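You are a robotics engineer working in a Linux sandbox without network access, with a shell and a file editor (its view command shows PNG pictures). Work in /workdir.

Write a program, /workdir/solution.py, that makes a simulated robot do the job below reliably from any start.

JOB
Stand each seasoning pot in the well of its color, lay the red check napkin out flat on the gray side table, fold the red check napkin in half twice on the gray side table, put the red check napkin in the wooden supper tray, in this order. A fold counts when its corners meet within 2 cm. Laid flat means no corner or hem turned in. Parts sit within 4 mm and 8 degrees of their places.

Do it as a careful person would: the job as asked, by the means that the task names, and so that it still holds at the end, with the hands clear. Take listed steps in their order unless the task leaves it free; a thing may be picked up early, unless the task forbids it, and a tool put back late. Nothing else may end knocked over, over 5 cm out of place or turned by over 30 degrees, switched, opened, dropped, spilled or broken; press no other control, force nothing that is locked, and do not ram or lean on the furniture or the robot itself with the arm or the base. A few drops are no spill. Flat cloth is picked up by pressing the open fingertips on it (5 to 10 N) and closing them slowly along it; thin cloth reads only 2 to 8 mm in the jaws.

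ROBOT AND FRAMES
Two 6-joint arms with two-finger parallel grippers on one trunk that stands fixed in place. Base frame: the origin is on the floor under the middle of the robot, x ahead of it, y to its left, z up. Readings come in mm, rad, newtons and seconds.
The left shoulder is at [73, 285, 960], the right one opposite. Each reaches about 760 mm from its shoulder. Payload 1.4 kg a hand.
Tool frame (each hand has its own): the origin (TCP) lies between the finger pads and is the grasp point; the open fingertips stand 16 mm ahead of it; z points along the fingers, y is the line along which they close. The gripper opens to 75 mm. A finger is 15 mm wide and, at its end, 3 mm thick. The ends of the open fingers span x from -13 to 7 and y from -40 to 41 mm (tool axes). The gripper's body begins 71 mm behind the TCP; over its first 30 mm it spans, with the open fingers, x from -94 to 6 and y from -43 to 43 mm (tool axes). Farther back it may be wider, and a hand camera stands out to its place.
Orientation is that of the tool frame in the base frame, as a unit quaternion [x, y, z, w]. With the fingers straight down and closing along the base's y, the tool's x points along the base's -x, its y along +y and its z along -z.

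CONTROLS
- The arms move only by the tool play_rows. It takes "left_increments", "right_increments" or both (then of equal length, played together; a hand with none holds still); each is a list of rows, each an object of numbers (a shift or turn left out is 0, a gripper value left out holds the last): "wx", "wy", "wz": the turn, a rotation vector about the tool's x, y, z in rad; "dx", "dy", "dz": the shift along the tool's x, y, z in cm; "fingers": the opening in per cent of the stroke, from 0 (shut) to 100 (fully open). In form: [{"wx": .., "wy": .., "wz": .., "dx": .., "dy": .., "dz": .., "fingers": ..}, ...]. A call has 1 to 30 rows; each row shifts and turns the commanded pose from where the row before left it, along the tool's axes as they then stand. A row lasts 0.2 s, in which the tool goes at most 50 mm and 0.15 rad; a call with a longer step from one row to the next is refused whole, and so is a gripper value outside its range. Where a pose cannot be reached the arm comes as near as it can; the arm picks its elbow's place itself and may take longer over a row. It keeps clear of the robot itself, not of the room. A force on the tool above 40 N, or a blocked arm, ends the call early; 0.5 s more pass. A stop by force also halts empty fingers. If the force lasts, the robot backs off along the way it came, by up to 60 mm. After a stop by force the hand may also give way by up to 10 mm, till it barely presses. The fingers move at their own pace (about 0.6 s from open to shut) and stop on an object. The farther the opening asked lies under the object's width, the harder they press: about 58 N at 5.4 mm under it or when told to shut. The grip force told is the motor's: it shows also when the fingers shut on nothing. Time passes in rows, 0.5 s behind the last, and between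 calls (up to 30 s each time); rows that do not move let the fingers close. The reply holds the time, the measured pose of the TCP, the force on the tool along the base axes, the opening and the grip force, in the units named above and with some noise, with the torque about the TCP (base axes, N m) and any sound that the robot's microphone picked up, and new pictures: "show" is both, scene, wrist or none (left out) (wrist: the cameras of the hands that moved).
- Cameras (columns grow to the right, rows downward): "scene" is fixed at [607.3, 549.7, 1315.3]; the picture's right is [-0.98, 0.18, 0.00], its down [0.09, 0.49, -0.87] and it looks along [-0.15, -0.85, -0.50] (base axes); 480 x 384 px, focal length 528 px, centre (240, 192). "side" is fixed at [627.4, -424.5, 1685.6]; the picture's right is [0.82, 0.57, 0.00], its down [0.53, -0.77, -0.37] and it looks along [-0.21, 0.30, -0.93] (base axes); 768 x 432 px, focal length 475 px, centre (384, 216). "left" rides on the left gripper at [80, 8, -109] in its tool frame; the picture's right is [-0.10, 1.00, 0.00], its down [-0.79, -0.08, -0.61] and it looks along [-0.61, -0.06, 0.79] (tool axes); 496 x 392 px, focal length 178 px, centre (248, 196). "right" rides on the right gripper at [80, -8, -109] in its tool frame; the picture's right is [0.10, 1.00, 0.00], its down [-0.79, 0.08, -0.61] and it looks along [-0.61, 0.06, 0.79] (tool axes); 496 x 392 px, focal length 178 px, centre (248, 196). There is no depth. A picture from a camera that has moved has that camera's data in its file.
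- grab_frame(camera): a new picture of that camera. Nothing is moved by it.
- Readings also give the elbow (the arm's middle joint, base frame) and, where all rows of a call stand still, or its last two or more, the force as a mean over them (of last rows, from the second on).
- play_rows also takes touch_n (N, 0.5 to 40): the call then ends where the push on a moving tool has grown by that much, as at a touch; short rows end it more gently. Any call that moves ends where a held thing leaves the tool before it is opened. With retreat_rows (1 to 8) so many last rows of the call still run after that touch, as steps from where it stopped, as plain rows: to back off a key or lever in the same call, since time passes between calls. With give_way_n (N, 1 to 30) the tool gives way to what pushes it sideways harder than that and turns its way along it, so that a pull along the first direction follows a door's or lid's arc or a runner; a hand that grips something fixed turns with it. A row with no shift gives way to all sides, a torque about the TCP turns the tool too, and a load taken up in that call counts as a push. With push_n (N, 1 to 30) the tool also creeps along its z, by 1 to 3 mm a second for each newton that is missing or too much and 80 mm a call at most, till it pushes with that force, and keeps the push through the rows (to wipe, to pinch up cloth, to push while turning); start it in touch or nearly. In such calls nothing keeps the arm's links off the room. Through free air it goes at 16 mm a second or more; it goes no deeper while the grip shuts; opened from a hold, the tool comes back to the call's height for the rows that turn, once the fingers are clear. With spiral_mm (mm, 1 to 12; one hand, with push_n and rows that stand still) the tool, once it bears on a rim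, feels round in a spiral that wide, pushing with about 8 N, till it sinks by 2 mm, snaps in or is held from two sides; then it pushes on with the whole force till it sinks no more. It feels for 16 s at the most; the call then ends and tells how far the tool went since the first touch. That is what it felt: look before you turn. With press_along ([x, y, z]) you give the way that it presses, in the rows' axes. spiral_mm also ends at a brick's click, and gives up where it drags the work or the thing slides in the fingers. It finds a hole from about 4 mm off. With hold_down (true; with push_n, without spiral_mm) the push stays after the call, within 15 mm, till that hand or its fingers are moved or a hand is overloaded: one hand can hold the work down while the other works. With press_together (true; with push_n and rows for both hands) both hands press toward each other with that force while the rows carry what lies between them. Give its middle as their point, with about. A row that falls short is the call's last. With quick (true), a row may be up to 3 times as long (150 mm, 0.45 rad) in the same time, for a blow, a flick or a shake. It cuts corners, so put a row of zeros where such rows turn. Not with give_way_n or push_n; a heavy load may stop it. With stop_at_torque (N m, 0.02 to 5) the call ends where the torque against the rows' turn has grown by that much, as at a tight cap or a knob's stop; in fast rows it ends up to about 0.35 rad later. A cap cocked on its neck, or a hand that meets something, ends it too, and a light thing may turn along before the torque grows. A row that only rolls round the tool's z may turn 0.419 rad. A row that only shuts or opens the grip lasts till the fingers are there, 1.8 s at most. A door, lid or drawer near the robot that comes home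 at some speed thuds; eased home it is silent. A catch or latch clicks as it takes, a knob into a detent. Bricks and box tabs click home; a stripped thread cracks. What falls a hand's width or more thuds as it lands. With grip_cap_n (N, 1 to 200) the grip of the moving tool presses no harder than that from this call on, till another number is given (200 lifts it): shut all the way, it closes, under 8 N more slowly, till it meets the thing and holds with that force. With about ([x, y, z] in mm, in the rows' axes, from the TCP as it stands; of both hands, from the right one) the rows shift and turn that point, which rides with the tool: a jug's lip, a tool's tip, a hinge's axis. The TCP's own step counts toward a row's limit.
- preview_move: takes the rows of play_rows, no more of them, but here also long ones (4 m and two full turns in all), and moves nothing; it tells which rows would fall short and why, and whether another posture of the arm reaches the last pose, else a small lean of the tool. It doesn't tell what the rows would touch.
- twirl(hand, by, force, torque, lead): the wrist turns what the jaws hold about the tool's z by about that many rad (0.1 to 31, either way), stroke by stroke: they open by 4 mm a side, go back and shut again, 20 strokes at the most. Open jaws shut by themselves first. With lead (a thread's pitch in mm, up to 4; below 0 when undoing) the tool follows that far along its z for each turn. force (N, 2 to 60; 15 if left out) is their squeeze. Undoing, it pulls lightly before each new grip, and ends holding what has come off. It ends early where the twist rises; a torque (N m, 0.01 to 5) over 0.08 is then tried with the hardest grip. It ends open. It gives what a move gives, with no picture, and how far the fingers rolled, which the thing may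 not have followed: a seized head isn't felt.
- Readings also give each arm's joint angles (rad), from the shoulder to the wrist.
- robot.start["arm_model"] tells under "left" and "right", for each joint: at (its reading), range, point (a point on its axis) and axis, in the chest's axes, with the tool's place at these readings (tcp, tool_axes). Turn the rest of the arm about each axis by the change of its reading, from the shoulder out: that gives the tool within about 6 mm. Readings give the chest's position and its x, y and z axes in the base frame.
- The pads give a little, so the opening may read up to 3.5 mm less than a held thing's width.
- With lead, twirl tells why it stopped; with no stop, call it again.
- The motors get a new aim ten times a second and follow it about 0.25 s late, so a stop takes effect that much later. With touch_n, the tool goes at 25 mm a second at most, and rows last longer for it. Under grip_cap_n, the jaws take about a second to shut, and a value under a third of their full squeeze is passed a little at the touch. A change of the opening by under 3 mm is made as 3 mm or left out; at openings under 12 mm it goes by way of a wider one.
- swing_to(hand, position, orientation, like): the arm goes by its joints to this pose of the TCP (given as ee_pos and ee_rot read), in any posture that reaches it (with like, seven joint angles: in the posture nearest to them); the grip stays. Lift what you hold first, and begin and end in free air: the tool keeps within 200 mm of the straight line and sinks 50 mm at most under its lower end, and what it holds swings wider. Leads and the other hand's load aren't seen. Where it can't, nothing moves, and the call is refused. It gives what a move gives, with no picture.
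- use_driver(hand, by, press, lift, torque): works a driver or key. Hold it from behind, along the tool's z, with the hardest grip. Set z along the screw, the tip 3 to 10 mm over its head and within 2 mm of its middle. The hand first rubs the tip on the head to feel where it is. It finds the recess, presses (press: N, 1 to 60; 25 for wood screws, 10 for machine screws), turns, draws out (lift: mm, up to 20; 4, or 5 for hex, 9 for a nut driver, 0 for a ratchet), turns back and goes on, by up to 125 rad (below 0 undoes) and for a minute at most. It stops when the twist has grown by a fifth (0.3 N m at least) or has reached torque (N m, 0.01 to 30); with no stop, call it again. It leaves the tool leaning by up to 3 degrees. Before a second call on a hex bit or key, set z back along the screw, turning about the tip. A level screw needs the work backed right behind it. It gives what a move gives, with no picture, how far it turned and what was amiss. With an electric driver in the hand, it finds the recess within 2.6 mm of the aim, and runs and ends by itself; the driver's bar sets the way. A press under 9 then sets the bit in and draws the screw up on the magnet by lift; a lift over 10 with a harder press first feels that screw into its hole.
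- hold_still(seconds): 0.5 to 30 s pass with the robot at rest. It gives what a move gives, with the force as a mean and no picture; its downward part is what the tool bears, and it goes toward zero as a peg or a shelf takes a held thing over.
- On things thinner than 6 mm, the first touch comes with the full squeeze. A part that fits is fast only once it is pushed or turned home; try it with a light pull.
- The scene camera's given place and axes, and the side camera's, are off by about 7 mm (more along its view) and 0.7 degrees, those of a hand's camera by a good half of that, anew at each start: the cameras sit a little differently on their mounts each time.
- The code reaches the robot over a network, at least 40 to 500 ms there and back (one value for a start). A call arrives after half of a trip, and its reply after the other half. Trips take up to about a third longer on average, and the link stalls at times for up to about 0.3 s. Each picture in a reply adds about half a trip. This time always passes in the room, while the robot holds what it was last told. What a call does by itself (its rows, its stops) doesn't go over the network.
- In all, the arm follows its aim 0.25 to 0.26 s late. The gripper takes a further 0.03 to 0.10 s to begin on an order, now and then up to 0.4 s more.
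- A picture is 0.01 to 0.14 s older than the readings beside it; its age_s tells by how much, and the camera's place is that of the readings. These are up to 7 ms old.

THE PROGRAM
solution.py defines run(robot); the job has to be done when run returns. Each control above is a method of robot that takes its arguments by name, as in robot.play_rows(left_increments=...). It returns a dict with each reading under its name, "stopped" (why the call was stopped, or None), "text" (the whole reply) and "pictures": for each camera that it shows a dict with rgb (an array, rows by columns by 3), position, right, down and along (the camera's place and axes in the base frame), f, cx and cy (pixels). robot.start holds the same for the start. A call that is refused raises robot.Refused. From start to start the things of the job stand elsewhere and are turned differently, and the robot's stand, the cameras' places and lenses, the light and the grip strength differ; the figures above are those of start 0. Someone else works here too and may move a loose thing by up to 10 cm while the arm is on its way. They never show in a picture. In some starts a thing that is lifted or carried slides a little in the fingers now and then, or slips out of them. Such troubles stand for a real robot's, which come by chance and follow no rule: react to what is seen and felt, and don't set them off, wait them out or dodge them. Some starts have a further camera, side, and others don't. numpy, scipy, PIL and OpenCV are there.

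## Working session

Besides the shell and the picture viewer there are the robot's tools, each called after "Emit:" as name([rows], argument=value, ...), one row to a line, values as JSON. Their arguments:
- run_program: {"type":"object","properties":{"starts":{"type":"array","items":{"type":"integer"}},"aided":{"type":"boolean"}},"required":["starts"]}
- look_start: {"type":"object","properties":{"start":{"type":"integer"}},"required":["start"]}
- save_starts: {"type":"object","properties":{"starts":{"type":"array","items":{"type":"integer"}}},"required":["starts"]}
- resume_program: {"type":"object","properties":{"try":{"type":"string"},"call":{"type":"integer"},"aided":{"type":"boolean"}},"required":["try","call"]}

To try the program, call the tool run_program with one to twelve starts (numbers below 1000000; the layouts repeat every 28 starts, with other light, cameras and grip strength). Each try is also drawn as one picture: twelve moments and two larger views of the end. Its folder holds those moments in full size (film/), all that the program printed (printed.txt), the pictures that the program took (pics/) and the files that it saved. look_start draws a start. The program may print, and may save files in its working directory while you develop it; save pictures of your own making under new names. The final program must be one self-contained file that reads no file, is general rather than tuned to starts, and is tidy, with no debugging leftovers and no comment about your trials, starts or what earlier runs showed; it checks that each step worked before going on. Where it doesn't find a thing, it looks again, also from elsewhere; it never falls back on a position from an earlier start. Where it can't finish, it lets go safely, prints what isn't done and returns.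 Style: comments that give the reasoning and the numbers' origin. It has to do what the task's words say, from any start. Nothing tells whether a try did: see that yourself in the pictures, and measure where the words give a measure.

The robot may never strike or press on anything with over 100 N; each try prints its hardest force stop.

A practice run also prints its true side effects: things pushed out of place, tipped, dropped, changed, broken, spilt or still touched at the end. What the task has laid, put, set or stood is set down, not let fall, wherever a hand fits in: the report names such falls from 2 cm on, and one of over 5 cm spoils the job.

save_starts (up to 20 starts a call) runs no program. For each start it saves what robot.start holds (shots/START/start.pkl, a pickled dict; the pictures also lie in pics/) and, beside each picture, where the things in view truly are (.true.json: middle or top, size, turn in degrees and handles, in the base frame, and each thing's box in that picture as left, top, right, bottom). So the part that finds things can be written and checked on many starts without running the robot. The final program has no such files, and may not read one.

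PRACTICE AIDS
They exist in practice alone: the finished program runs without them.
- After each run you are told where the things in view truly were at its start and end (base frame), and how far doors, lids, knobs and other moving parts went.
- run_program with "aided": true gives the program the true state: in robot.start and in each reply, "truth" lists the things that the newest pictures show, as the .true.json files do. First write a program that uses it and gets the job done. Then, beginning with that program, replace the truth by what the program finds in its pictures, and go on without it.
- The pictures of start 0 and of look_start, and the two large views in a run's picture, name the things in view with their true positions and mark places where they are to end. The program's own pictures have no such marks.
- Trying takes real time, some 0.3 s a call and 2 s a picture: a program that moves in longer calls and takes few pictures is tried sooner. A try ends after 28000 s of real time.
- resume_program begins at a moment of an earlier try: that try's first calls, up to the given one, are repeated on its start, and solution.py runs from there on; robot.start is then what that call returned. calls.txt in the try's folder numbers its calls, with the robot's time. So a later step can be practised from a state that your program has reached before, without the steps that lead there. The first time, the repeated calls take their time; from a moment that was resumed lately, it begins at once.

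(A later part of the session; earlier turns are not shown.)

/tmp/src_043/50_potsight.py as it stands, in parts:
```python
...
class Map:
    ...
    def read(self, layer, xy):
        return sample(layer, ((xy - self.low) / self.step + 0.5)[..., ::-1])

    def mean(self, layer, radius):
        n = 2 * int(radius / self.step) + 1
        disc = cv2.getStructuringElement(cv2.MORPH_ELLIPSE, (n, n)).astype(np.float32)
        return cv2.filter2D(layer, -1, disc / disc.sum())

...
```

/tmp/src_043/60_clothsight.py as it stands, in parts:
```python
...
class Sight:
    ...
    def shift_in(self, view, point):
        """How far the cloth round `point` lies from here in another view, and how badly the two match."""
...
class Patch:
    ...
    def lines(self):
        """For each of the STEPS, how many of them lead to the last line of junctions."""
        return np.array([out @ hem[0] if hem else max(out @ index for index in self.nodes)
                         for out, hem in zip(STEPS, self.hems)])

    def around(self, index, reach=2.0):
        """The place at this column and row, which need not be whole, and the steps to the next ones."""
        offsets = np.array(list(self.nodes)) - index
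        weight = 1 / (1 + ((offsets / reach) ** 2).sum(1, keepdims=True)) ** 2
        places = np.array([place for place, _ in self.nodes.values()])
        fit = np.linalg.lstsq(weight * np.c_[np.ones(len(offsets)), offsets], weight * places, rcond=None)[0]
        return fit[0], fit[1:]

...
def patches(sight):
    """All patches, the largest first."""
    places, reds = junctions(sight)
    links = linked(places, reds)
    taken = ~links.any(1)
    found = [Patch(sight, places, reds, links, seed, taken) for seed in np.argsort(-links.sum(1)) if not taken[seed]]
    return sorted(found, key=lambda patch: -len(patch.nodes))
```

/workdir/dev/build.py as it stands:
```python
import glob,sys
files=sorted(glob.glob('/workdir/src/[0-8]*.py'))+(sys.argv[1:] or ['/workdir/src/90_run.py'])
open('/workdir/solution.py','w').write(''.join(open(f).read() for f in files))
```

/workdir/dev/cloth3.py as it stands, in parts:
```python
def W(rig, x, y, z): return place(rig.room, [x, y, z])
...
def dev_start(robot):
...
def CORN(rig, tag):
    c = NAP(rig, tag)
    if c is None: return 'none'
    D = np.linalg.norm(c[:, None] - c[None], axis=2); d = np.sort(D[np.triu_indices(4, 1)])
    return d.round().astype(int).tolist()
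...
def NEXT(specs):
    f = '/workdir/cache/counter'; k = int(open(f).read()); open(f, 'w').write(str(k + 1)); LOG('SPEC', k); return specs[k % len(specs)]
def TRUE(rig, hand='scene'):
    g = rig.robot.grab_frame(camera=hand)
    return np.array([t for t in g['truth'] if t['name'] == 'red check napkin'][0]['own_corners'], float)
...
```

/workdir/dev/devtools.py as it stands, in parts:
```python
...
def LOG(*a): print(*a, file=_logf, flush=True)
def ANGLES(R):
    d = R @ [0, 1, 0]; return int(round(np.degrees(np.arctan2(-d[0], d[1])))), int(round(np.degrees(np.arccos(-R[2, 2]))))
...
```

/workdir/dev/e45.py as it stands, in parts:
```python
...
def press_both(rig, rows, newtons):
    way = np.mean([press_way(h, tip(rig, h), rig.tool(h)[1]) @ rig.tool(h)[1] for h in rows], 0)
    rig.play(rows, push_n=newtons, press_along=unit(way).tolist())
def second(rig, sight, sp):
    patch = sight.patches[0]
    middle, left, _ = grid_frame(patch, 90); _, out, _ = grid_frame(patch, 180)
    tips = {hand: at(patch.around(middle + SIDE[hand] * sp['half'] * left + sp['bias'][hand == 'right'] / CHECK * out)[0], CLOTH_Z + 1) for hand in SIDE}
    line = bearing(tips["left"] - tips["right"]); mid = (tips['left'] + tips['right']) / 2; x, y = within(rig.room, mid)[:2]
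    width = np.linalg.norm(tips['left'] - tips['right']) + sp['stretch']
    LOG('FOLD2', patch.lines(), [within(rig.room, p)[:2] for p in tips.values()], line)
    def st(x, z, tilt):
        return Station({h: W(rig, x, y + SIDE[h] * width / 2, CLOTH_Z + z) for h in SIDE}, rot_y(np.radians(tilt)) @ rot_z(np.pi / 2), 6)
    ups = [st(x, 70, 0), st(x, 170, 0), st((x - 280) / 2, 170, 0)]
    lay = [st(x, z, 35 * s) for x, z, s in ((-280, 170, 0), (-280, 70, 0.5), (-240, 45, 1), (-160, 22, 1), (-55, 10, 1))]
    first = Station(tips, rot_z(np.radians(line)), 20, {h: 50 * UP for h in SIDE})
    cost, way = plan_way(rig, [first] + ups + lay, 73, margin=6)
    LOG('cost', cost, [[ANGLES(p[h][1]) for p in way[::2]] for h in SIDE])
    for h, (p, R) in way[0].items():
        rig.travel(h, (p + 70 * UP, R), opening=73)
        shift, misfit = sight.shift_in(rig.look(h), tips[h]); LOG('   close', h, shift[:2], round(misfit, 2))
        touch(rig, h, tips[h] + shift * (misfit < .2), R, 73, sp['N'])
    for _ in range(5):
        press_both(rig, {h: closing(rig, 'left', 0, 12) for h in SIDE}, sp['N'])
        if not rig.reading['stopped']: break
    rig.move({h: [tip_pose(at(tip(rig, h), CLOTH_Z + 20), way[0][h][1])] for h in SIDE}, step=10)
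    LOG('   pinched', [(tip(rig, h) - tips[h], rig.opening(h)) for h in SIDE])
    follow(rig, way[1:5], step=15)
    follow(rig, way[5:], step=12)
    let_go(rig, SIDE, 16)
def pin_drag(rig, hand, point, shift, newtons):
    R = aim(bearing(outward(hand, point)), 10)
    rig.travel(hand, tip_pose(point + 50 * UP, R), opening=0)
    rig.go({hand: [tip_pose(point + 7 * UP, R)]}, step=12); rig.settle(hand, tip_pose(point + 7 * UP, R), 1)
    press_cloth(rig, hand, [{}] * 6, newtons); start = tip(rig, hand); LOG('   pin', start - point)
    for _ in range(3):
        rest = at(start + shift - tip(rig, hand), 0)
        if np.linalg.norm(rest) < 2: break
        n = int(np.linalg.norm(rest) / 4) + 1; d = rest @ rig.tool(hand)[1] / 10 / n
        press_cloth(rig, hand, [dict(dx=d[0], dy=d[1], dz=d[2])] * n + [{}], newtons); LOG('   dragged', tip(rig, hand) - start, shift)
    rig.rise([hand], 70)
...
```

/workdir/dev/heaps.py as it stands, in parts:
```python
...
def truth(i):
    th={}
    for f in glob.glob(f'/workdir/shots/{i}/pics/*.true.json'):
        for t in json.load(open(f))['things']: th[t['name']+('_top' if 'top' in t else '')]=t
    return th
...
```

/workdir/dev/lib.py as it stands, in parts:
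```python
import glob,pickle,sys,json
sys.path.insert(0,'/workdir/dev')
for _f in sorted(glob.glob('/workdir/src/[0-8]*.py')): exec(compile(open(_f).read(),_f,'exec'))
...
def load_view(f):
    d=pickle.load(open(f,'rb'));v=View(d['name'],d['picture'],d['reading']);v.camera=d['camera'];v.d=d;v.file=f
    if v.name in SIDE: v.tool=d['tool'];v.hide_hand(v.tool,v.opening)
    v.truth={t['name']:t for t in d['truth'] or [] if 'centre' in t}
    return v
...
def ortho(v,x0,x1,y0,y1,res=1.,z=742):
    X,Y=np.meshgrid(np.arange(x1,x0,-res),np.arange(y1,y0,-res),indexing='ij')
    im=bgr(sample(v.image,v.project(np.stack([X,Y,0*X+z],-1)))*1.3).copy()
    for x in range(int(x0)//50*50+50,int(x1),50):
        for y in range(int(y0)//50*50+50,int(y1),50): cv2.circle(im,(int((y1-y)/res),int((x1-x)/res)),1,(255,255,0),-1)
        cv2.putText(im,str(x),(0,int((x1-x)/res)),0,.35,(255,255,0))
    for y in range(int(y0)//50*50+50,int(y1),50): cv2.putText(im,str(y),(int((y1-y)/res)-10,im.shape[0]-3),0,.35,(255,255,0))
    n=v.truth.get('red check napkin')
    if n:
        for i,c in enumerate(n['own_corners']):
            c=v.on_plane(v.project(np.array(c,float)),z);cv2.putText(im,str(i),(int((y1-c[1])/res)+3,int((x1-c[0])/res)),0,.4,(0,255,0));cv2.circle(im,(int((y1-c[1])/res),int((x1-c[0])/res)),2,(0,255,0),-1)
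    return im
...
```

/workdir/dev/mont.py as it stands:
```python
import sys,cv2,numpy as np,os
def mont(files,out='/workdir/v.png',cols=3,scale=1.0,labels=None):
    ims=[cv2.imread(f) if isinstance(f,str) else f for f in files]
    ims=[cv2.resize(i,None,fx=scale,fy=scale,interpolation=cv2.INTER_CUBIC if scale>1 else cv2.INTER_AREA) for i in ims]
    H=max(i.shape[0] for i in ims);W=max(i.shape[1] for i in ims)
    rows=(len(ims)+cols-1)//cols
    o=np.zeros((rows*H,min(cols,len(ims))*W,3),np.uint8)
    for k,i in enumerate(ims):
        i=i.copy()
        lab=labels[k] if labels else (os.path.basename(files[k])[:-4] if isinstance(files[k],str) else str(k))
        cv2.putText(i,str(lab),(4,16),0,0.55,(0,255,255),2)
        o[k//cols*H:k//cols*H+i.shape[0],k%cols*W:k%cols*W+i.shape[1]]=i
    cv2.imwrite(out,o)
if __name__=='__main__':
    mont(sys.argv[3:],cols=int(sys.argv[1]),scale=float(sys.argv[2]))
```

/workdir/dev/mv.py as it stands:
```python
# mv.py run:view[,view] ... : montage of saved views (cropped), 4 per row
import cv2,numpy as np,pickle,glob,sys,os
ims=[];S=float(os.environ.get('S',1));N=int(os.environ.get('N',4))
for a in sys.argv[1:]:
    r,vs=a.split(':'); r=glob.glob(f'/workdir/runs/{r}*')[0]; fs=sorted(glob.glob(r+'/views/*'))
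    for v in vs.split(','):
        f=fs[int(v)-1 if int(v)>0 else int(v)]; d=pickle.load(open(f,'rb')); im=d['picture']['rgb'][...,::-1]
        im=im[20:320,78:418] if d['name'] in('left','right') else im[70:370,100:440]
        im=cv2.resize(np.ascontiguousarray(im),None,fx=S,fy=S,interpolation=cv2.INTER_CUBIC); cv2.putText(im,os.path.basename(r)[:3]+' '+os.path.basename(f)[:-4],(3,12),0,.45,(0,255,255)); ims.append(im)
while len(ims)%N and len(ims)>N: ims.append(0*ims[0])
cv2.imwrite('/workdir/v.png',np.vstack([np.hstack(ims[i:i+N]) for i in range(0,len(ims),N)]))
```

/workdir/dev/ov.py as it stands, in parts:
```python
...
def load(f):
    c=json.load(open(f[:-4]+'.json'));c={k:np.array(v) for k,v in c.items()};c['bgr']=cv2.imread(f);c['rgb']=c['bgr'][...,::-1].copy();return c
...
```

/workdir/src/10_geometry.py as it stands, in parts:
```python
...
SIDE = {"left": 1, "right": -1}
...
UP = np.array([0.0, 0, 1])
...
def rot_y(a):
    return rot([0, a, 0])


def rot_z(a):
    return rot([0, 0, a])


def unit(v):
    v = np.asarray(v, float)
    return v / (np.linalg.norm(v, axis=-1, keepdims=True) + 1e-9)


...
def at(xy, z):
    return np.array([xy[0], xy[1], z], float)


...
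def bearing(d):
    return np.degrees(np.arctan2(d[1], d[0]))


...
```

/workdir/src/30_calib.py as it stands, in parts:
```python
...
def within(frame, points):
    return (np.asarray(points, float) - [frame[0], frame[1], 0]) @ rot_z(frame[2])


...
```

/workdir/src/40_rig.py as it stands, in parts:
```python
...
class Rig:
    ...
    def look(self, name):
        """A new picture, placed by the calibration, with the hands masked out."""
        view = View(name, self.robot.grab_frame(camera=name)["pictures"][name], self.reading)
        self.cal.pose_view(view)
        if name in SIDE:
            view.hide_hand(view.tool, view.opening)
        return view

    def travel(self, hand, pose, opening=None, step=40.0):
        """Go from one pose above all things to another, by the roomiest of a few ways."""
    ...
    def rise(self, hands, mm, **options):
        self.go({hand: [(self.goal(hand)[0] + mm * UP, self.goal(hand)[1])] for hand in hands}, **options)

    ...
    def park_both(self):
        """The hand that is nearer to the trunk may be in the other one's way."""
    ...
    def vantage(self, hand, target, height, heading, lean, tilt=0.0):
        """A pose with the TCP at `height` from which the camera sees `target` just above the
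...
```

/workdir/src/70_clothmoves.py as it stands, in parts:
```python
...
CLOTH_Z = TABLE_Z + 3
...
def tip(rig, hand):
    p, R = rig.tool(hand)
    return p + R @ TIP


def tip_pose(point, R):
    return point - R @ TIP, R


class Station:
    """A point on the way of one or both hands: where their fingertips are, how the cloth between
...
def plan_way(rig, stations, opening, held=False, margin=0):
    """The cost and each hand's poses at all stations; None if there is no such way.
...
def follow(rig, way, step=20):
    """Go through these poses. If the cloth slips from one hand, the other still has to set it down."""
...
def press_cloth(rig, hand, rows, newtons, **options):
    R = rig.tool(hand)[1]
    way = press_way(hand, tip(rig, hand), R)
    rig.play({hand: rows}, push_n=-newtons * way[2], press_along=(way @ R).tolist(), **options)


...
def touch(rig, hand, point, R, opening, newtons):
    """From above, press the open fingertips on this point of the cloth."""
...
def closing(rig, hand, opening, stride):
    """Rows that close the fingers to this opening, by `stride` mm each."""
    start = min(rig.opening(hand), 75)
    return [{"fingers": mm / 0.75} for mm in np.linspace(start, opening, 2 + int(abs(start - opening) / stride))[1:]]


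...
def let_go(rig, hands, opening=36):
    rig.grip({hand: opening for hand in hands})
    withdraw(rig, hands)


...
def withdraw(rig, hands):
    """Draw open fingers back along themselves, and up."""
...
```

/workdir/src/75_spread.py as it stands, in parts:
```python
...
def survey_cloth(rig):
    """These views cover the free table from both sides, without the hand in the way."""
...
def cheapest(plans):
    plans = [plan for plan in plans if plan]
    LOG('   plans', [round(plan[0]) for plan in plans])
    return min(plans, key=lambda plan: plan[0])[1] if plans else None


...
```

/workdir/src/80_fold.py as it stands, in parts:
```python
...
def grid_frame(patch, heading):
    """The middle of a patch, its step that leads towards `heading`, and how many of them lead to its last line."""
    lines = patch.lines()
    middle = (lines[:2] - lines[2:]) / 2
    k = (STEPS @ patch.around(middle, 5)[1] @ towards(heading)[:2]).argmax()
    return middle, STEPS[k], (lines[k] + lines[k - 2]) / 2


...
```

```bash
cd /workdir; cat > dev/ov2.py <<'E'
# ov2.py N first [x0 x1 y0 y1]: ortho pictures (room frame) of the hand views from `first` on in the last N runs
import sys; sys.path.insert(0,'/workdir/dev')
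from lib import *
import os
rs=sorted(glob.glob('/workdir/runs/*'))[-int(sys.argv[1]):] if len(sys.argv[1])<3 else sum([sorted(glob.glob(f'/workdir/runs/{r}*')) for r in sys.argv[1].split(',')],[])
rows=[]; res=float(os.environ.get('RES',0.8))
for r in rs:
    ims=[]; fs=sorted(glob.glob(r+'/views/*'))
    fs=fs[int(sys.argv[2]):] if ',' not in sys.argv[2] else [fs[int(k)-1] if int(k)>0 else fs[int(k)] for k in sys.argv[2].split(',') if k and int(k)<=len(fs)]
    for f in fs:
        v=load_view(f); n=v.truth.get('red check napkin')
        if v.name not in SIDE or not n: continue
        c=np.array(n['centre']); h=float(os.environ.get('H',125))
        im=ortho(v,c[0]-h,c[0]+h,c[1]-h,c[1]+h,res,z=745); k=int(2*h/res)-1; im=im[:k,:k].copy(); cv2.putText(im,os.path.basename(r)[:3]+' '+os.path.basename(f)[:5],(30,12),0,.45,(0,255,255)); ims.append(im)
    if ims: rows.append(np.hstack(ims[-int(os.environ.get('K',5)):]))
w=max(r.shape[1] for r in rows); cv2.imwrite('/workdir/v.png',np.vstack([np.pad(x,((0,0),(0,w-x.shape[1]),(0,0))) for x in rows]))
E
for d in $(ls -d runs/* | tail -2); do cut -c1-150 $d/log.txt | grep -v cost; done; python3 dev/ov2.py 2 6
```

```text
CLOTH
SPEC 0
{'half': 3.6, 'N': 8, 'stretch': 6, 'bias': (0, 14), 'rest': 6, 'pin': 3}
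NAP before view 4 [[-219, 261, 741], [62, 266, 741], [66, 260, 741], [-222, 258, 745]] 0.48 756.0 sides [6, 281, 7, 288] t 618.5 real 18 call 0
FOLD2 [ 1  4 17  4] [array([-68.9, 386.4]), array([-83.7, 276.6])] 82.33077706233387
   close left [-4.6  2.2] 0.19
   pressed left [-73.5 388.6] (-83, 46) [ 0.5 -1.1 -7.8] tilts [0.4 0.2] [0.05, -0.06, 0.0]
   close right [-1.7  9.7] 0.1
   pressed right [-85.4 286.3] (83, 38) [6.9 4.6 1.5] tilts [-0.5 -0.4 -0.3 -0.3] [-0.04, -0.28, -0.08]
   pinched [(array([-7.7, -0.2,  6.5]), 2.9), (array([ 2.9, 14.2,  9.1]), 3.2)]
NAP laid view 7 [[-160, 249, 741], [-124, 287, 742], [-138, 288, 741], [-163, 250, 743]] 0.26 782.0 sides [4, 52, 14, 46] t 694.9 real 193 call 0
   e [-30.5 -38.    0.5]
   pin [-0.8 -0.2  1.9]
   dragged [23.8 29.3  0.5] [30.5 32.   0. ]
   dragged [29.8 32.9  1. ] [30.5 32.   0. ]
NAP dragged view 8 [[-133, 270, 741], [-108, 304, 742], [-120, 306, 743], [-137, 268, 743]] 0.25 782.0 sides [5, 42, 12, 42] t 709.9 real 212 call 0
   e [-21.  -36.   -0.5]
   pin [0.7 0.  2.4]
   dragged [15.4 26.3  0.6] [21. 30.  0.]
   dragged [20.8 31.5  0.7] [21. 30.  0.]
NAP dragged view 9 [[-113, 284, 741], [-94, 320, 742], [-106, 321, 743], [-119, 281, 742]] 0.25 782.0 sides [7, 41, 12, 42] t 722.6 real 237 call 0
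CLOTH
SPEC 1
{'half': 3.6, 'N': 8, 'stretch': 6, 'bias': (4, 18), 'rest': 3, 'pin': 2}
NAP before view 4 [[-219, 261, 741], [62, 266, 741], [66, 260, 741], [-222, 258, 745]] 0.48 756.0 sides [6, 281, 7, 288] t 618.3 real 14 call 0
FOLD2 [ 1  4 17  4] [array([-73.1, 385.7]), array([-87.4, 276.1])] 82.55484141105386
   close left [-3.7  3.3] 0.19
   pressed left [-76.7 389. ] (-83, 46) [-0.4 -1.4 -7.8] tilts [0.3 0.2] [0.01, 0.01, 0.03]
   close right [-1.3  9.3] 0.1
   pressed right [-88.7 285.4] (83, 38) [5.9 4.  1.5] tilts [-0.5 -0.5 -0.1] [-0.04, -0.23, -0.02]
   pinched [(array([-6.8,  1.8,  5.2]), 2.6), (array([ 2.5, 10.6,  8. ]), 3.4)]
NAP laid view 7 [[-155, 259, 741], [-185, 281, 743], [-186, 278, 741], [-161, 263, 747]] 0.28 768.0 sides [9, 37, 4, 30] t 688.1 real 176 call 0
   e [ 27.5 -18.5   2. ]
   pin [ 0.1 -1.2  3.1]
   dragged [-21.6  12.2  -0.6] [-27.5  15.5   0. ]
   dragged [-28.1  15.   -0.5] [-27.5  15.5   0. ]
NAP dragged view 8 [[-183, 275, 741], [-207, 303, 743], [-209, 301, 741], [-188, 280, 747]] 0.28 768.0 sides [9, 37, 3, 30] t 700.8 real 195 call 0
   e [ 22.5 -24.5   2. ]
   pin [-0.4  0.6  3. ]
   dragged [-17.9  16.4  -0. ] [-22.5  21.5   0. ]
   dragged [-23.8  21.9  -0. ] [-22.5  21.5   0. ]
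NAP dragged view 9 [[-207, 297, 741], [-224, 330, 743], [-226, 328, 741], [-210, 303, 745]] 0.28 768.0 sides [8, 37, 3, 30] t 713.7 real 210 call 0
```

View /workdir/v.png

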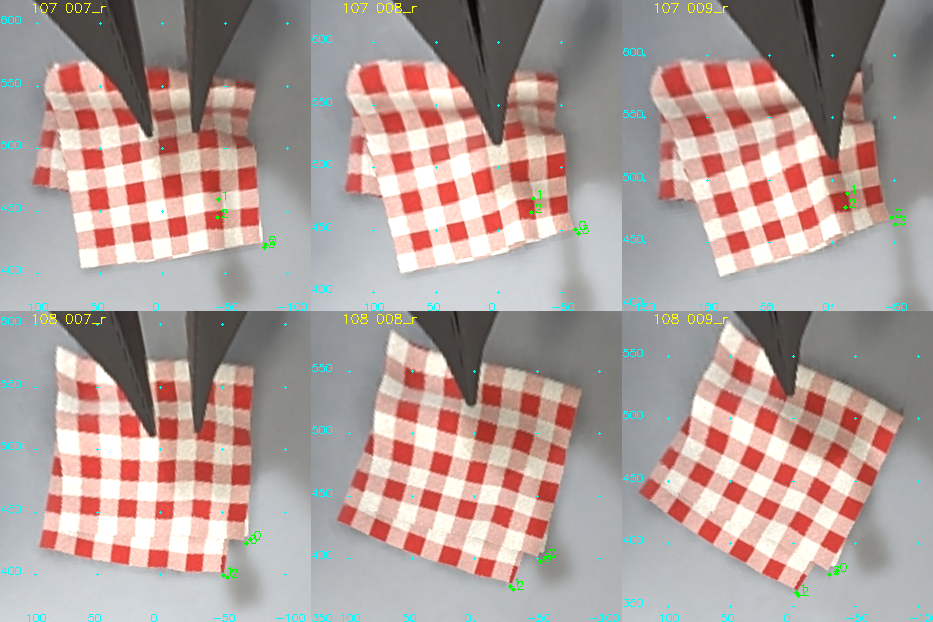

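```bash
cd /workdir; python3 - <<'E'
s=open('dev/e45.py').read()
s=s[:s.index('def pin_drag')]+'''
def close_corners(rig, T, B, u, v, sp):
    """T: innermost corner of the half that is exposed at the hem; B: of the one exposed at the end. u towards the crease, v inward"""
    b = sp['b']; d = (B + sp['rest'] * u) - (T + sp['rest'] * v) + 0 * u
    d = (B - T) + sp['rest'] * (u - v)
    best = None
    for aT in range(10, 60):
        for aB in range(10, 60):
            pT, pB = T + aT * u + b * v, B + b * u + aB * v; f = pB - pT
            cost = abs(np.cross(unit(d), f)[2]) * 10 + 0.1 * (aT + aB) + 100 * (np.linalg.norm(f) > 74) + 100 * (f @ d < 0)
            if best is None or cost < best[0]: best = cost, pT, pB
    _, pT, pB = best; f = pB - pT; opening = np.linalg.norm(f) - 3; mid = at((pT + pB) / 2, CLOTH_Z)
    way = cheapest(plan_way(rig, [Station({'right': mid}, rot_z(np.radians(bearing(f) + 90)), 100, {'right': 50 * UP})], 75) for _ in (0,))
    R = way[0]['right'][1]; LOG('   close', d, opening, ANGLES(R))
    rig.travel('right', tip_pose(mid + 60 * UP, R), opening=opening)
    touch(rig, 'right', mid, R, opening, sp['pin']); rig.look('right')
    for _ in range(3):
        press_cloth(rig, 'right', closing(rig, 'right', max(opening - np.linalg.norm(d), 6), 4), sp['pin'])
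        if not rig.reading['stopped']: break
    rig.look('right'); rig.rise(['right'], 70)
def peek(rig, tag, x=-130, y=320):
    rig.travel('right', rig.vantage('right', W(rig, x + 45, y, 740), 880, 5, 0), opening=75); rig.look('right'); return CORN(rig, tag)
def tray(rig, sight, sp):
    patch = sight.patches[0]
    middle, ahead, _ = grid_frame(patch, 0)
    steps = patch.around(middle, 3)[1]; out = unit(at(ahead @ steps, 0)); point = at(sight.points.mean(0), CLOTH_Z + 1)
    edge = point + out * (sight.read(sight.cloth, point + np.arange(120)[:, None] * out) > 0.5).sum()
    opening = sp['bite'] + 10; start = edge - (sp['bite'] - opening / 2) * out
    x0, y0 = within(rig.room, start)[:2]; h0 = bearing(out); LOG('TRAY', x0, y0, h0)
    def st(x, y, z, heading, tilt):
        return Station({'right': W(rig, x, y, CLOTH_Z + z)}, rot_z(np.radians(heading)) @ rot_y(np.radians(tilt)) @ rot_z(np.pi / 2), 5)
    t = sp['tilt']; H = sp['H']
    sts = [Station({'right': start}, rot_z(np.radians(h0 + 90)), 100, {'right': 50 * UP}), st(x0 + 15, y0, 12, h0, t / 2), st((x0 + 27) / 2 + 15, y0 - 35, 12, -35, t), st(27, y0 - 100, 15, -70, t), st(27, 165, 22, -90, t),
           st(27, 130, H, -90, t), st(27, 70, H, -90, t), st(27, 0, H - 8, -90, t), st(27, -50, 18, -90, t * .7), st(27, -66, 12, -90, t * .7)]
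    cost, way = plan_way(rig, sts, opening); LOG('cost', cost, [ANGLES(p['right'][1]) for p in way])
    R = way[0]['right'][1]
    rig.travel('right', tip_pose(start + 70 * UP, R), opening=opening)
    touch(rig, 'right', start, R, opening, sp['TN']); rig.look('right')
    for _ in range(4):
        press_cloth(rig, 'right', closing(rig, 'right', 0, 8), sp['TN'])
        if not rig.reading['stopped']: break
    follow(rig, way[1:5], step=12); rig.look('right'); LOG('   w', rig.opening('right'), CORN(rig, 'at rim'))
    follow(rig, way[5:], step=12); rig.look('right'); LOG('   w', rig.opening('right'), CORN(rig, 'in'))
    let_go(rig, ['right'], 24)
def run(robot):
    rig = dev_start(robot)
    sp = NEXT(eval(open('/workdir/cache/specs').read())); LOG(sp)
    sight = survey_cloth(rig); out = [CORN(rig, 'before')[:2]]
    c = rig.corners; top = np.argsort(c[:, 0])[:2]; low = np.argsort(c[:, 0])[2:]
    second(rig, sight, sp)
    rig.park_both(); out.append(peek(rig, 'laid'))
    c = rig.corners + [3, 0, 0]; e = c[top].mean(0) - c[low].mean(0); LOG('   e', e)
    if e[0] * e[1] < 0 and min(abs(e[:2])) > 10:
        T, B = [at(c[k].max(0), 0) for k in ((top, low) if e[1] < 0 else (low, top))]
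        close_corners(rig, T, B, X, Y, sp); out.append(peek(rig, 'closed'))
    sight = survey_cloth(rig); tray(rig, sight, sp); out.append(peek(rig, 'tray', -10, 0))
    print(*out)
'''
open('dev/e46.py','w').write(s)
E
cat > cache/specs <<'E'
[dict(half=3.6,N=8,stretch=6,bias=(2,19),rest=5,b=6,pin=4,bite=35,TN=6,tilt=25,H=34), dict(half=3.6,N=8,stretch=6,bias=(2,19),rest=3,b=6,pin=4,bite=26,TN=6,tilt=25,H=34)]
E
echo 0 > cache/counter; python3 dev/build.py dev/devtools.py dev/cloth3.py dev/e46.py
```

```text
(no output)
```

Emit:
resume_program(try="083_start108", call=370, aided=true)

```text
start 108: the program ran to its end; ended at 754 s after 81 calls; force stops 0; side effects: none; picture: runs/109_start108/film.png
truly, at the start (base frame, mm): white seasoning pot middle [388.0, -359.0, 768.0], turned -174.0 degrees; black seasoning pot middle [417.0, -159.0, 768.0], turned 23.0 degrees; red seasoning pot middle [397.0, -442.0, 768.0], turned -106.0 degrees; green seasoning pot middle [351.0, -240.0, 768.0], turned 18.0 degrees; red check napkin middle [528.0, 26.0, 759.0], its own corners [[471.0, 19.0, 745.0], [530.0, -49.0, 741.0], [580.0, -23.0, 745.0], [505.0, 168.0, 742.0]], 23% lying open; gray side table top [535.0, 115.0, 740.0], turned -90.0 degrees; wooden supper tray top [607.0, -330.0, 745.0], turned -90.0 degrees; wooden supper tray middle [580.0, -330.0, 752.0], turned -90.0 degrees; piston ring middle [470.0, 220.0, 744.0], turned -90.0 degrees; hand wheel middle [397.0, 335.0, 747.0], turned -90.0 degrees; roll of ground lamb middle [560.0, 217.0, 777.0], turned -90.0 degrees; piston middle [475.0, 305.0, 757.0], turned -90.0 degrees; small ceramic coaster middle [560.0, 217.0, 743.0], turned 0.0 degrees; stuffer barrel middle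 [560.0, 299.0, 782.0], turned -90.0 degrees; stuffing nozzle middle [400.0, 432.0, 750.0], turned 0.0 degrees
truly, at the end (base frame, mm): white seasoning pot middle [469.0, -249.0, 774.0], turned 171.0 degrees; black seasoning pot middle [469.0, -302.0, 774.0], turned 23.0 degrees; red seasoning pot middle [470.0, -356.0, 774.0], turned -31.0 degrees; green seasoning pot middle [470.0, -411.0, 774.0], turned 18.0 degrees; red check napkin middle [607.0, -333.0, 750.0], its own corners [[536.0, -267.0, 747.0], [564.0, -244.0, 752.0], [559.0, -243.0, 753.0], [537.0, -267.0, 750.0]], 27% lying open; gray side table top [535.0, 115.0, 740.0], turned -90.0 degrees; wooden supper tray top [607.0, -330.0, 745.0], turned -90.0 degrees; wooden supper tray middle [580.0, -330.0, 752.0], turned -90.0 degrees; hand wheel middle [397.0, 335.0, 747.0], turned -90.0 degrees; stuffing nozzle middle [400.0, 432.0, 750.0], turned 0.0 degrees; piston middle [475.0, 305.0, 757.0], turned -90.0 degrees; spindle middle [405.0, 540.0, 784.0], turned 0.0 degrees; piston ring middle [470.0, 220.0, 744.0], turned -90.0 degrees; spindle holder middle [405.0, 540.0, 755.0], turned -90.0 degrees; stuffer barrel middle [560.0, 299.0, 782.0], turned -90.0 degrees; stuffer base middle [523.0, 435.0, 820.0], turned -90.0 degrees
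[6, 7] [3, 6, 44, 45, 50, 50] [3, 6, 31, 34, 37, 39] [3, 5, 33, 34, 36, 37]
```

```bash
cd /workdir; for d in $(ls -d runs/* | tail -1); do cut -c1-150 $d/log.txt | tail -n +9; done; python3 dev/ov2.py 1 6; ls runs/109*/views
```

```text
   close right [-0.5  8. ] 0.1
   pressed right [-88.8 284.5] (82, 38) [6.8 4.7 1.3] tilts [-0.5 -0.4 -0.2] [-0.07, -0.24, -0.11]
   pinched [(array([-8.1,  1.1,  4.9]), 2.9), (array([ 3.9, 11.1,  8.2]), 3.8)]
NAP laid view 7 [[-175, 249, 741], [-192, 296, 743], [-193, 290, 741], [-176, 249, 744]] 0.28 768.0 sides [3, 50, 6, 44] t 690.0 real 156 call 0
   e [ 17.  -44.    0.5]
   plans [0]
   close [-12.  42.   0.] 70.08214556237385 (17, 12)
   pressed right [-172.6  289.6] (16, 11) [-0.1 -0.6  2.6] tilts [-1.6 -0. ] [0.08, 0.1, 0.0]
NAP closed view 10 [[-177, 252, 741], [-191, 288, 749], [-188, 283, 750], [-179, 254, 743]] 0.27 771.0 sides [3, 39, 6, 31] t 703.5 real 184 call 0
TRAY -32.22650653211898 317.3132078671301 -6.337481943138713
cost 19.02256469328249 [(84, 36), (75, 35), (44, 42), (20, 37), (0, 32), (0, 32), (0, 32), (-7, 28), (-7, 27), (-7, 27)]
   pressed right [-32.2 317.3] (83, 37) [0.9 2.6 3.8] tilts [0.] [-0.03, 0.16, 0.07]
NAP at rim view 16 [[-79, 263, 741], [-55, 294, 747], [-59, 291, 748], [-77, 263, 743]] 0.25 782.0 sides [3, 40, 5, 34] t 744.4 real 240 call 0
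   w 2.8 [3, 5, 34, 35, 38, 40]
NAP in view 17 [[-49, 64, 747], [-21, 88, 752], [-26, 89, 753], [-48, 64, 750]] 0.25 777.0 sides [3, 37, 5, 33] t 749.5 real 253 call 0
   w 2.8 [3, 5, 33, 34, 36, 37]
NAP tray view 18 [[-49, 65, 747], [-21, 88, 752], [-26, 89, 753], [-48, 65, 750]] 0.27 770.0 sides [3, 37, 5, 33] t 753.7 real 260 call 0
001_left.pkl
002_right.pkl
003_right.pkl
004_right.pkl
005_left.pkl
006_right.pkl
007_right.pkl
008_right.pkl
009_right.pkl
010_right.pkl
011_left.pkl
012_right.pkl
013_right.pkl
014_right.pkl
015_right.pkl
016_right.pkl
017_right.pkl
018_right.pkl
```

```bash
cd /workdir; python3 dev/mv.py 109:7,8,9,10,15,16,17,18
```

```text
(no output)
```

View /workdir/v.png

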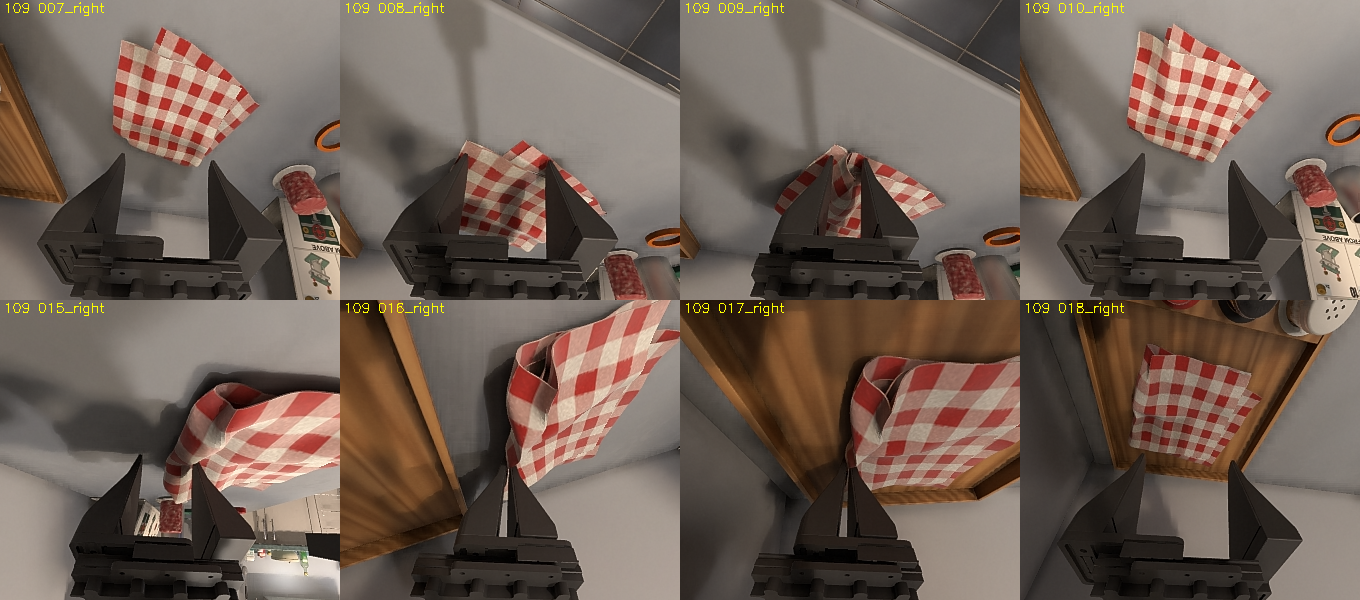

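```bash
cd /workdir; python3 - <<'E'
s=open('dev/e45.py').read()
s=s[:s.index('def second')]+'''
def sym(rig, tag, c0):
    c = TRUE(rig, 'right') + [3, 0, 0]; L, R = tip(rig, 'left'), tip(rig, 'right'); d = unit(at(L - R, 0)); n = np.cross(d, UP)
    def mirror(p): return p - 2 * ((p - R) @ n) * n
    LOG('  ', tag, 'w', rig.opening('left'), rig.opening('right'), 'tips', within(rig.room, L), within(rig.room, R), 'moved', (c - c0)[:, :2].round().astype(int).tolist(), 'err out', (mirror(c[3]) - c[2])[:2].round(), 'in', (mirror(c[0]) - c[1])[:2].round())
def trial(rig, sight, sp):
    patch = sight.patches[0]
    middle, left, _ = grid_frame(patch, 90); _, out, _ = grid_frame(patch, 180)
    tips = {hand: at(patch.around(middle + SIDE[hand] * sp['half'] * left)[0], CLOTH_Z + 1) for hand in SIDE}
    line = bearing(tips["left"] - tips["right"]); c0 = rig.corners + [3, 0, 0]
    first = Station(tips, rot_z(np.radians(line)), 100, {h: 50 * UP for h in SIDE})
    cost, way = plan_way(rig, [first], 73, margin=sp.get('margin', 0))
    LOG(sp, 'cost', cost, [ANGLES(way[0][h][1]) for h in SIDE], patch.lines(), [within(rig.room, p)[:2] for p in tips.values()])
    for h, (p, R) in way[0].items():
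        rig.travel(h, (p + 70 * UP, R), opening=73)
        shift, misfit = sight.shift_in(rig.look(h), tips[h]); LOG('   close', h, shift[:2], round(misfit, 2))
        touch(rig, h, tips[h] + shift * (misfit < .2), R, 73, sp['N'])
    sym(rig, 'pressed', c0)
    for o in sp['steps']:
        for _ in range(3):
            press_both(rig, {h: closing(rig, 'left', o, sp['stride']) for h in SIDE}, sp['N'])
            if not rig.reading['stopped']: break
        sym(rig, str(o), c0); rig.look('right')
    for _ in range(3):
        press_both(rig, {h: closing(rig, 'left', 75, 8) for h in SIDE}, sp['N'])
        if not rig.reading['stopped']: break
    sym(rig, 'undone', c0)
    withdraw(rig, SIDE)
def run(robot):
    rig = dev_start(robot); out = []
    for sp in eval(open('/workdir/cache/specs').read()):
        sight = survey_cloth(rig); out.append(CORN(rig, 'before')[:2])
        trial(rig, sight, sp)
    print(*out)
'''
open('dev/e47.py','w').write(s)
E
cat > cache/specs <<'E'
[dict(half=3.6,N=8,steps=(58,42,28,14,0),stride=6), dict(half=3.6,N=14,steps=(58,42,28,14,0),stride=6)]
E
echo 0 > cache/counter; python3 dev/build.py dev/devtools.py dev/cloth3.py dev/e47.py
```

```text
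(no output)
```

Emit:
resume_program(try="083_start108", call=370, aided=true)

```text
start 108: the program ran to its end; ended at 753 s after 103 calls; force stops 0; side effects: none; picture: runs/110_start108/film.png
truly, at the start (base frame, mm): white seasoning pot middle [388.0, -359.0, 768.0], turned -174.0 degrees; black seasoning pot middle [417.0, -159.0, 768.0], turned 23.0 degrees; red seasoning pot middle [397.0, -442.0, 768.0], turned -106.0 degrees; green seasoning pot middle [351.0, -240.0, 768.0], turned 18.0 degrees; red check napkin middle [528.0, 26.0, 759.0], its own corners [[471.0, 19.0, 745.0], [530.0, -49.0, 741.0], [580.0, -23.0, 745.0], [505.0, 168.0, 742.0]], 23% lying open; gray side table top [535.0, 115.0, 740.0], turned -90.0 degrees; wooden supper tray top [607.0, -330.0, 745.0], turned -90.0 degrees; wooden supper tray middle [580.0, -330.0, 752.0], turned -90.0 degrees; piston ring middle [470.0, 220.0, 744.0], turned -90.0 degrees; hand wheel middle [397.0, 335.0, 747.0], turned -90.0 degrees; roll of ground lamb middle [560.0, 217.0, 777.0], turned -90.0 degrees; piston middle [475.0, 305.0, 757.0], turned -90.0 degrees; small ceramic coaster middle [560.0, 217.0, 743.0], turned 0.0 degrees; stuffer barrel middle [560.0, 299.0, 782.0], turned -90.0 degrees; stuffing nozzle middle [400.0, 432.0, 750.0], turned 0.0 degrees
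truly, at the end (base frame, mm): white seasoning pot middle [469.0, -249.0, 774.0], turned 171.0 degrees; black seasoning pot middle [469.0, -302.0, 774.0], turned 23.0 degrees; red seasoning pot middle [470.0, -356.0, 774.0], turned -31.0 degrees; green seasoning pot middle [470.0, -411.0, 774.0], turned 18.0 degrees; red check napkin middle [507.0, -7.0, 744.0], its own corners [[386.0, -92.0, 741.0], [639.0, -72.0, 741.0], [643.0, -73.0, 741.0], [388.0, -91.0, 745.0]], 45% lying open; gray side table top [535.0, 115.0, 740.0], turned -90.0 degrees; wooden supper tray top [607.0, -330.0, 745.0], turned -90.0 degrees; roll of ground lamb middle [560.0, 217.0, 777.0], turned -90.0 degrees; piston ring middle [476.0, 220.0, 744.0], turned -89.0 degrees; small ceramic coaster middle [560.0, 217.0, 743.0], turned 0.0 degrees; stuffer barrel middle [560.0, 299.0, 782.0], turned -90.0 degrees; piston middle [475.0, 305.0, 757.0], turned -90.0 degrees; wooden supper tray middle [580.0, -330.0, 752.0], turned -90.0 degrees; hand wheel middle [397.0, 335.0, 747.0], turned -90.0 degrees; stuffer base middle [523.0, 435.0, 820.0], turned -90.0 degrees; stuffing nozzle middle [400.0, 432.0, 750.0], turned 0.0 degrees
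[6, 7] [3, 4]
```

```bash
cd /workdir; for d in $(ls -d runs/* | tail -1); do cut -c1-210 $d/log.txt; done; python3 - <<'E'
import cv2,numpy as np,pickle,glob
ims=[]; fs=sorted(glob.glob('/workdir/runs/110*/views/*'))
for f in fs[6:11]+fs[17:22]:
    d=pickle.load(open(f,'rb')); im=d['picture']['rgb'][...,::-1][105:215,150:350]
    ims.append(cv2.resize(np.clip(im*1.4,0,255).astype(np.uint8),None,fx=1.6,fy=1.6,interpolation=cv2.INTER_CUBIC))
cv2.imwrite('/workdir/v.png',np.vstack([np.hstack(ims[:5]),np.hstack(ims[5:])]))
E
```

```text
CLOTH
NAP before view 4 [[-219, 261, 741], [62, 266, 741], [66, 260, 741], [-222, 258, 745]] 0.48 756.0 sides [6, 281, 7, 288] t 618.3 real 13 call 0
{'half': 3.6, 'N': 8, 'steps': (58, 42, 28, 14, 0), 'stride': 6} cost 58.767224092493784 [(-76, 44), (89, 36)] [ 1  4 17  4] [array([-69.1, 386.7]), array([-70.5, 277.4])]
   close left [-3.6  1.2] 0.2
   pressed left [-72.7 387.9] (-77, 46) [-0.3 -2.6 -7.9] tilts [0.3 0.1] [0.04, -0.04, 0.04]
   close right [-3.3 10.3] 0.1
   pressed right [-73.9 287.7] (90, 38) [5.8 4.7 1.3] tilts [-0.4 -0.5 -0.5  0. ] [-0.01, -0.28, -0.11]
   pressed w 72.0 71.8 tips [-72.5 385.4 736.3] [-68.1 292.4 745.3] moved [[2, -1], [5, 4], [7, 12], [5, 1]] err out [5. 1.] in [11.  4.]
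   58 w 56.3 56.9 tips [-71.4 383.3 735. ] [-64.8 293.4 745. ] moved [[10, 0], [5, 8], [6, 15], [14, 2]] err out [4. 6.] in [10.  8.]
   42 w 40.8 40.6 tips [-70.7 382.  735.1] [-64.  294.4 744.7] moved [[19, 0], [-1, 8], [0, 15], [23, 2]] err out [3. 6.] in [9. 8.]
   28 w 27.4 26.3 tips [-69.5 381.  734.8] [-63.2 294.7 744.4] moved [[27, 1], [-7, 5], [-7, 12], [31, 2]] err out [4. 7.] in [ 8. 10.]
   14 w 13.8 13.7 tips [-70.  379.6 734.7] [-62.9 295.6 744.7] moved [[37, 0], [-12, 5], [-13, 11], [41, 1]] err out [1. 8.] in [ 5. 10.]
   STOP ['left', 'right'] stopped in row 2 (right hand): the held thing left the tool; the commanded pose is now the 658.6
   0 w 2.8 2.8 tips [-66.1 373.9 735.6] [-59.3 297.4 745.7] moved [[40, 4], [-13, 5], [-24, 4], [45, 6]] err out [15. 21.] in [10. 15.]
   undone w 74.6 74.8 tips [-56.9 373.2 736.8] [-49.3 301.  746.4] moved [[19, 0], [13, 9], [12, 14], [24, 2]] err out [21. 18.] in [26. 18.]
NAP before view 15 [[-211, 256, 741], [71, 278, 741], [74, 278, 741], [-209, 256, 745]] 0.48 758.0 sides [4, 283, 3, 284] t 698.4 real 140 call 0
{'half': 3.6, 'N': 14, 'steps': (58, 42, 28, 14, 0), 'stride': 6} cost 59.471753172403446 [(-70, 36), (95, 36)] [ 3  1  5 17] [array([-67.2, 389.6]), array([-58.6, 285.4])]
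   close left [-7.4 -3.3] 0.2
   pressed left [-67.2 389.6] (-71, 39) [ 2.5 -5.8 -8.9] tilts [0.3 0.3 0.2] [0.09, 0.02, 0.03]
   close right [-4.7  4.7] 0.15
   pressed right [-63.3 290.1] (95, 39) [ 7.2  6.7 -0.2] tilts [-0.6 -0.5 -0.3 -0.4] [0.03, -0.45, -0.12]
   pressed w 71.9 71.6 tips [-64.3 383.6 734.9] [-56.1 296.8 743.8] moved [[8, -4], [4, -1], [5, 0], [10, -4]] err out [8. 1.] in [16.  3.]
   58 w 57.4 57.4 tips [-61.9 380.8 734.1] [-52.3 299.2 743.4] moved [[22, -7], [7, 3], [7, 4], [24, -8]] err out [ 2. -2.] in [9. 1.]
   42 w 41.0 40.0 tips [-61.4 379.  733.8] [-52.1 300.7 743.9] moved [[31, -6], [-2, 3], [0, 3], [34, -7]] err out [-0. -2.] in [10. -0.]
   28 w 28.2 28.0 tips [-61.  377.7 734. ] [-52.3 301.7 743.6] moved [[40, -7], [-9, 1], [-7, 1], [42, -8]] err out [-1. -4.] in [ 8. -2.]
   14 w 13.2 14.0 tips [-59.9 376.8 733.3] [-52.2 302.  743.2] moved [[46, -4], [-12, 2], [-11, 2], [49, -5]] err out [-5. -7.] in [ 4. -5.]
   0 w 2.9 4.3 tips [-59.4 377.  733.2] [-53.  302.4 743.2] moved [[47, -3], [-12, 3], [-11, 3], [50, -4]] err out [ -9. -11.] in [ 0. -9.]
   undone w 74.6 74.6 tips [-43.7 379.6 735.1] [-43.8 304.7 744.1] moved [[23, 2], [1, 6], [3, 7], [24, 3]] err out [ 15. -26.] in [ 23. -26.]
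```

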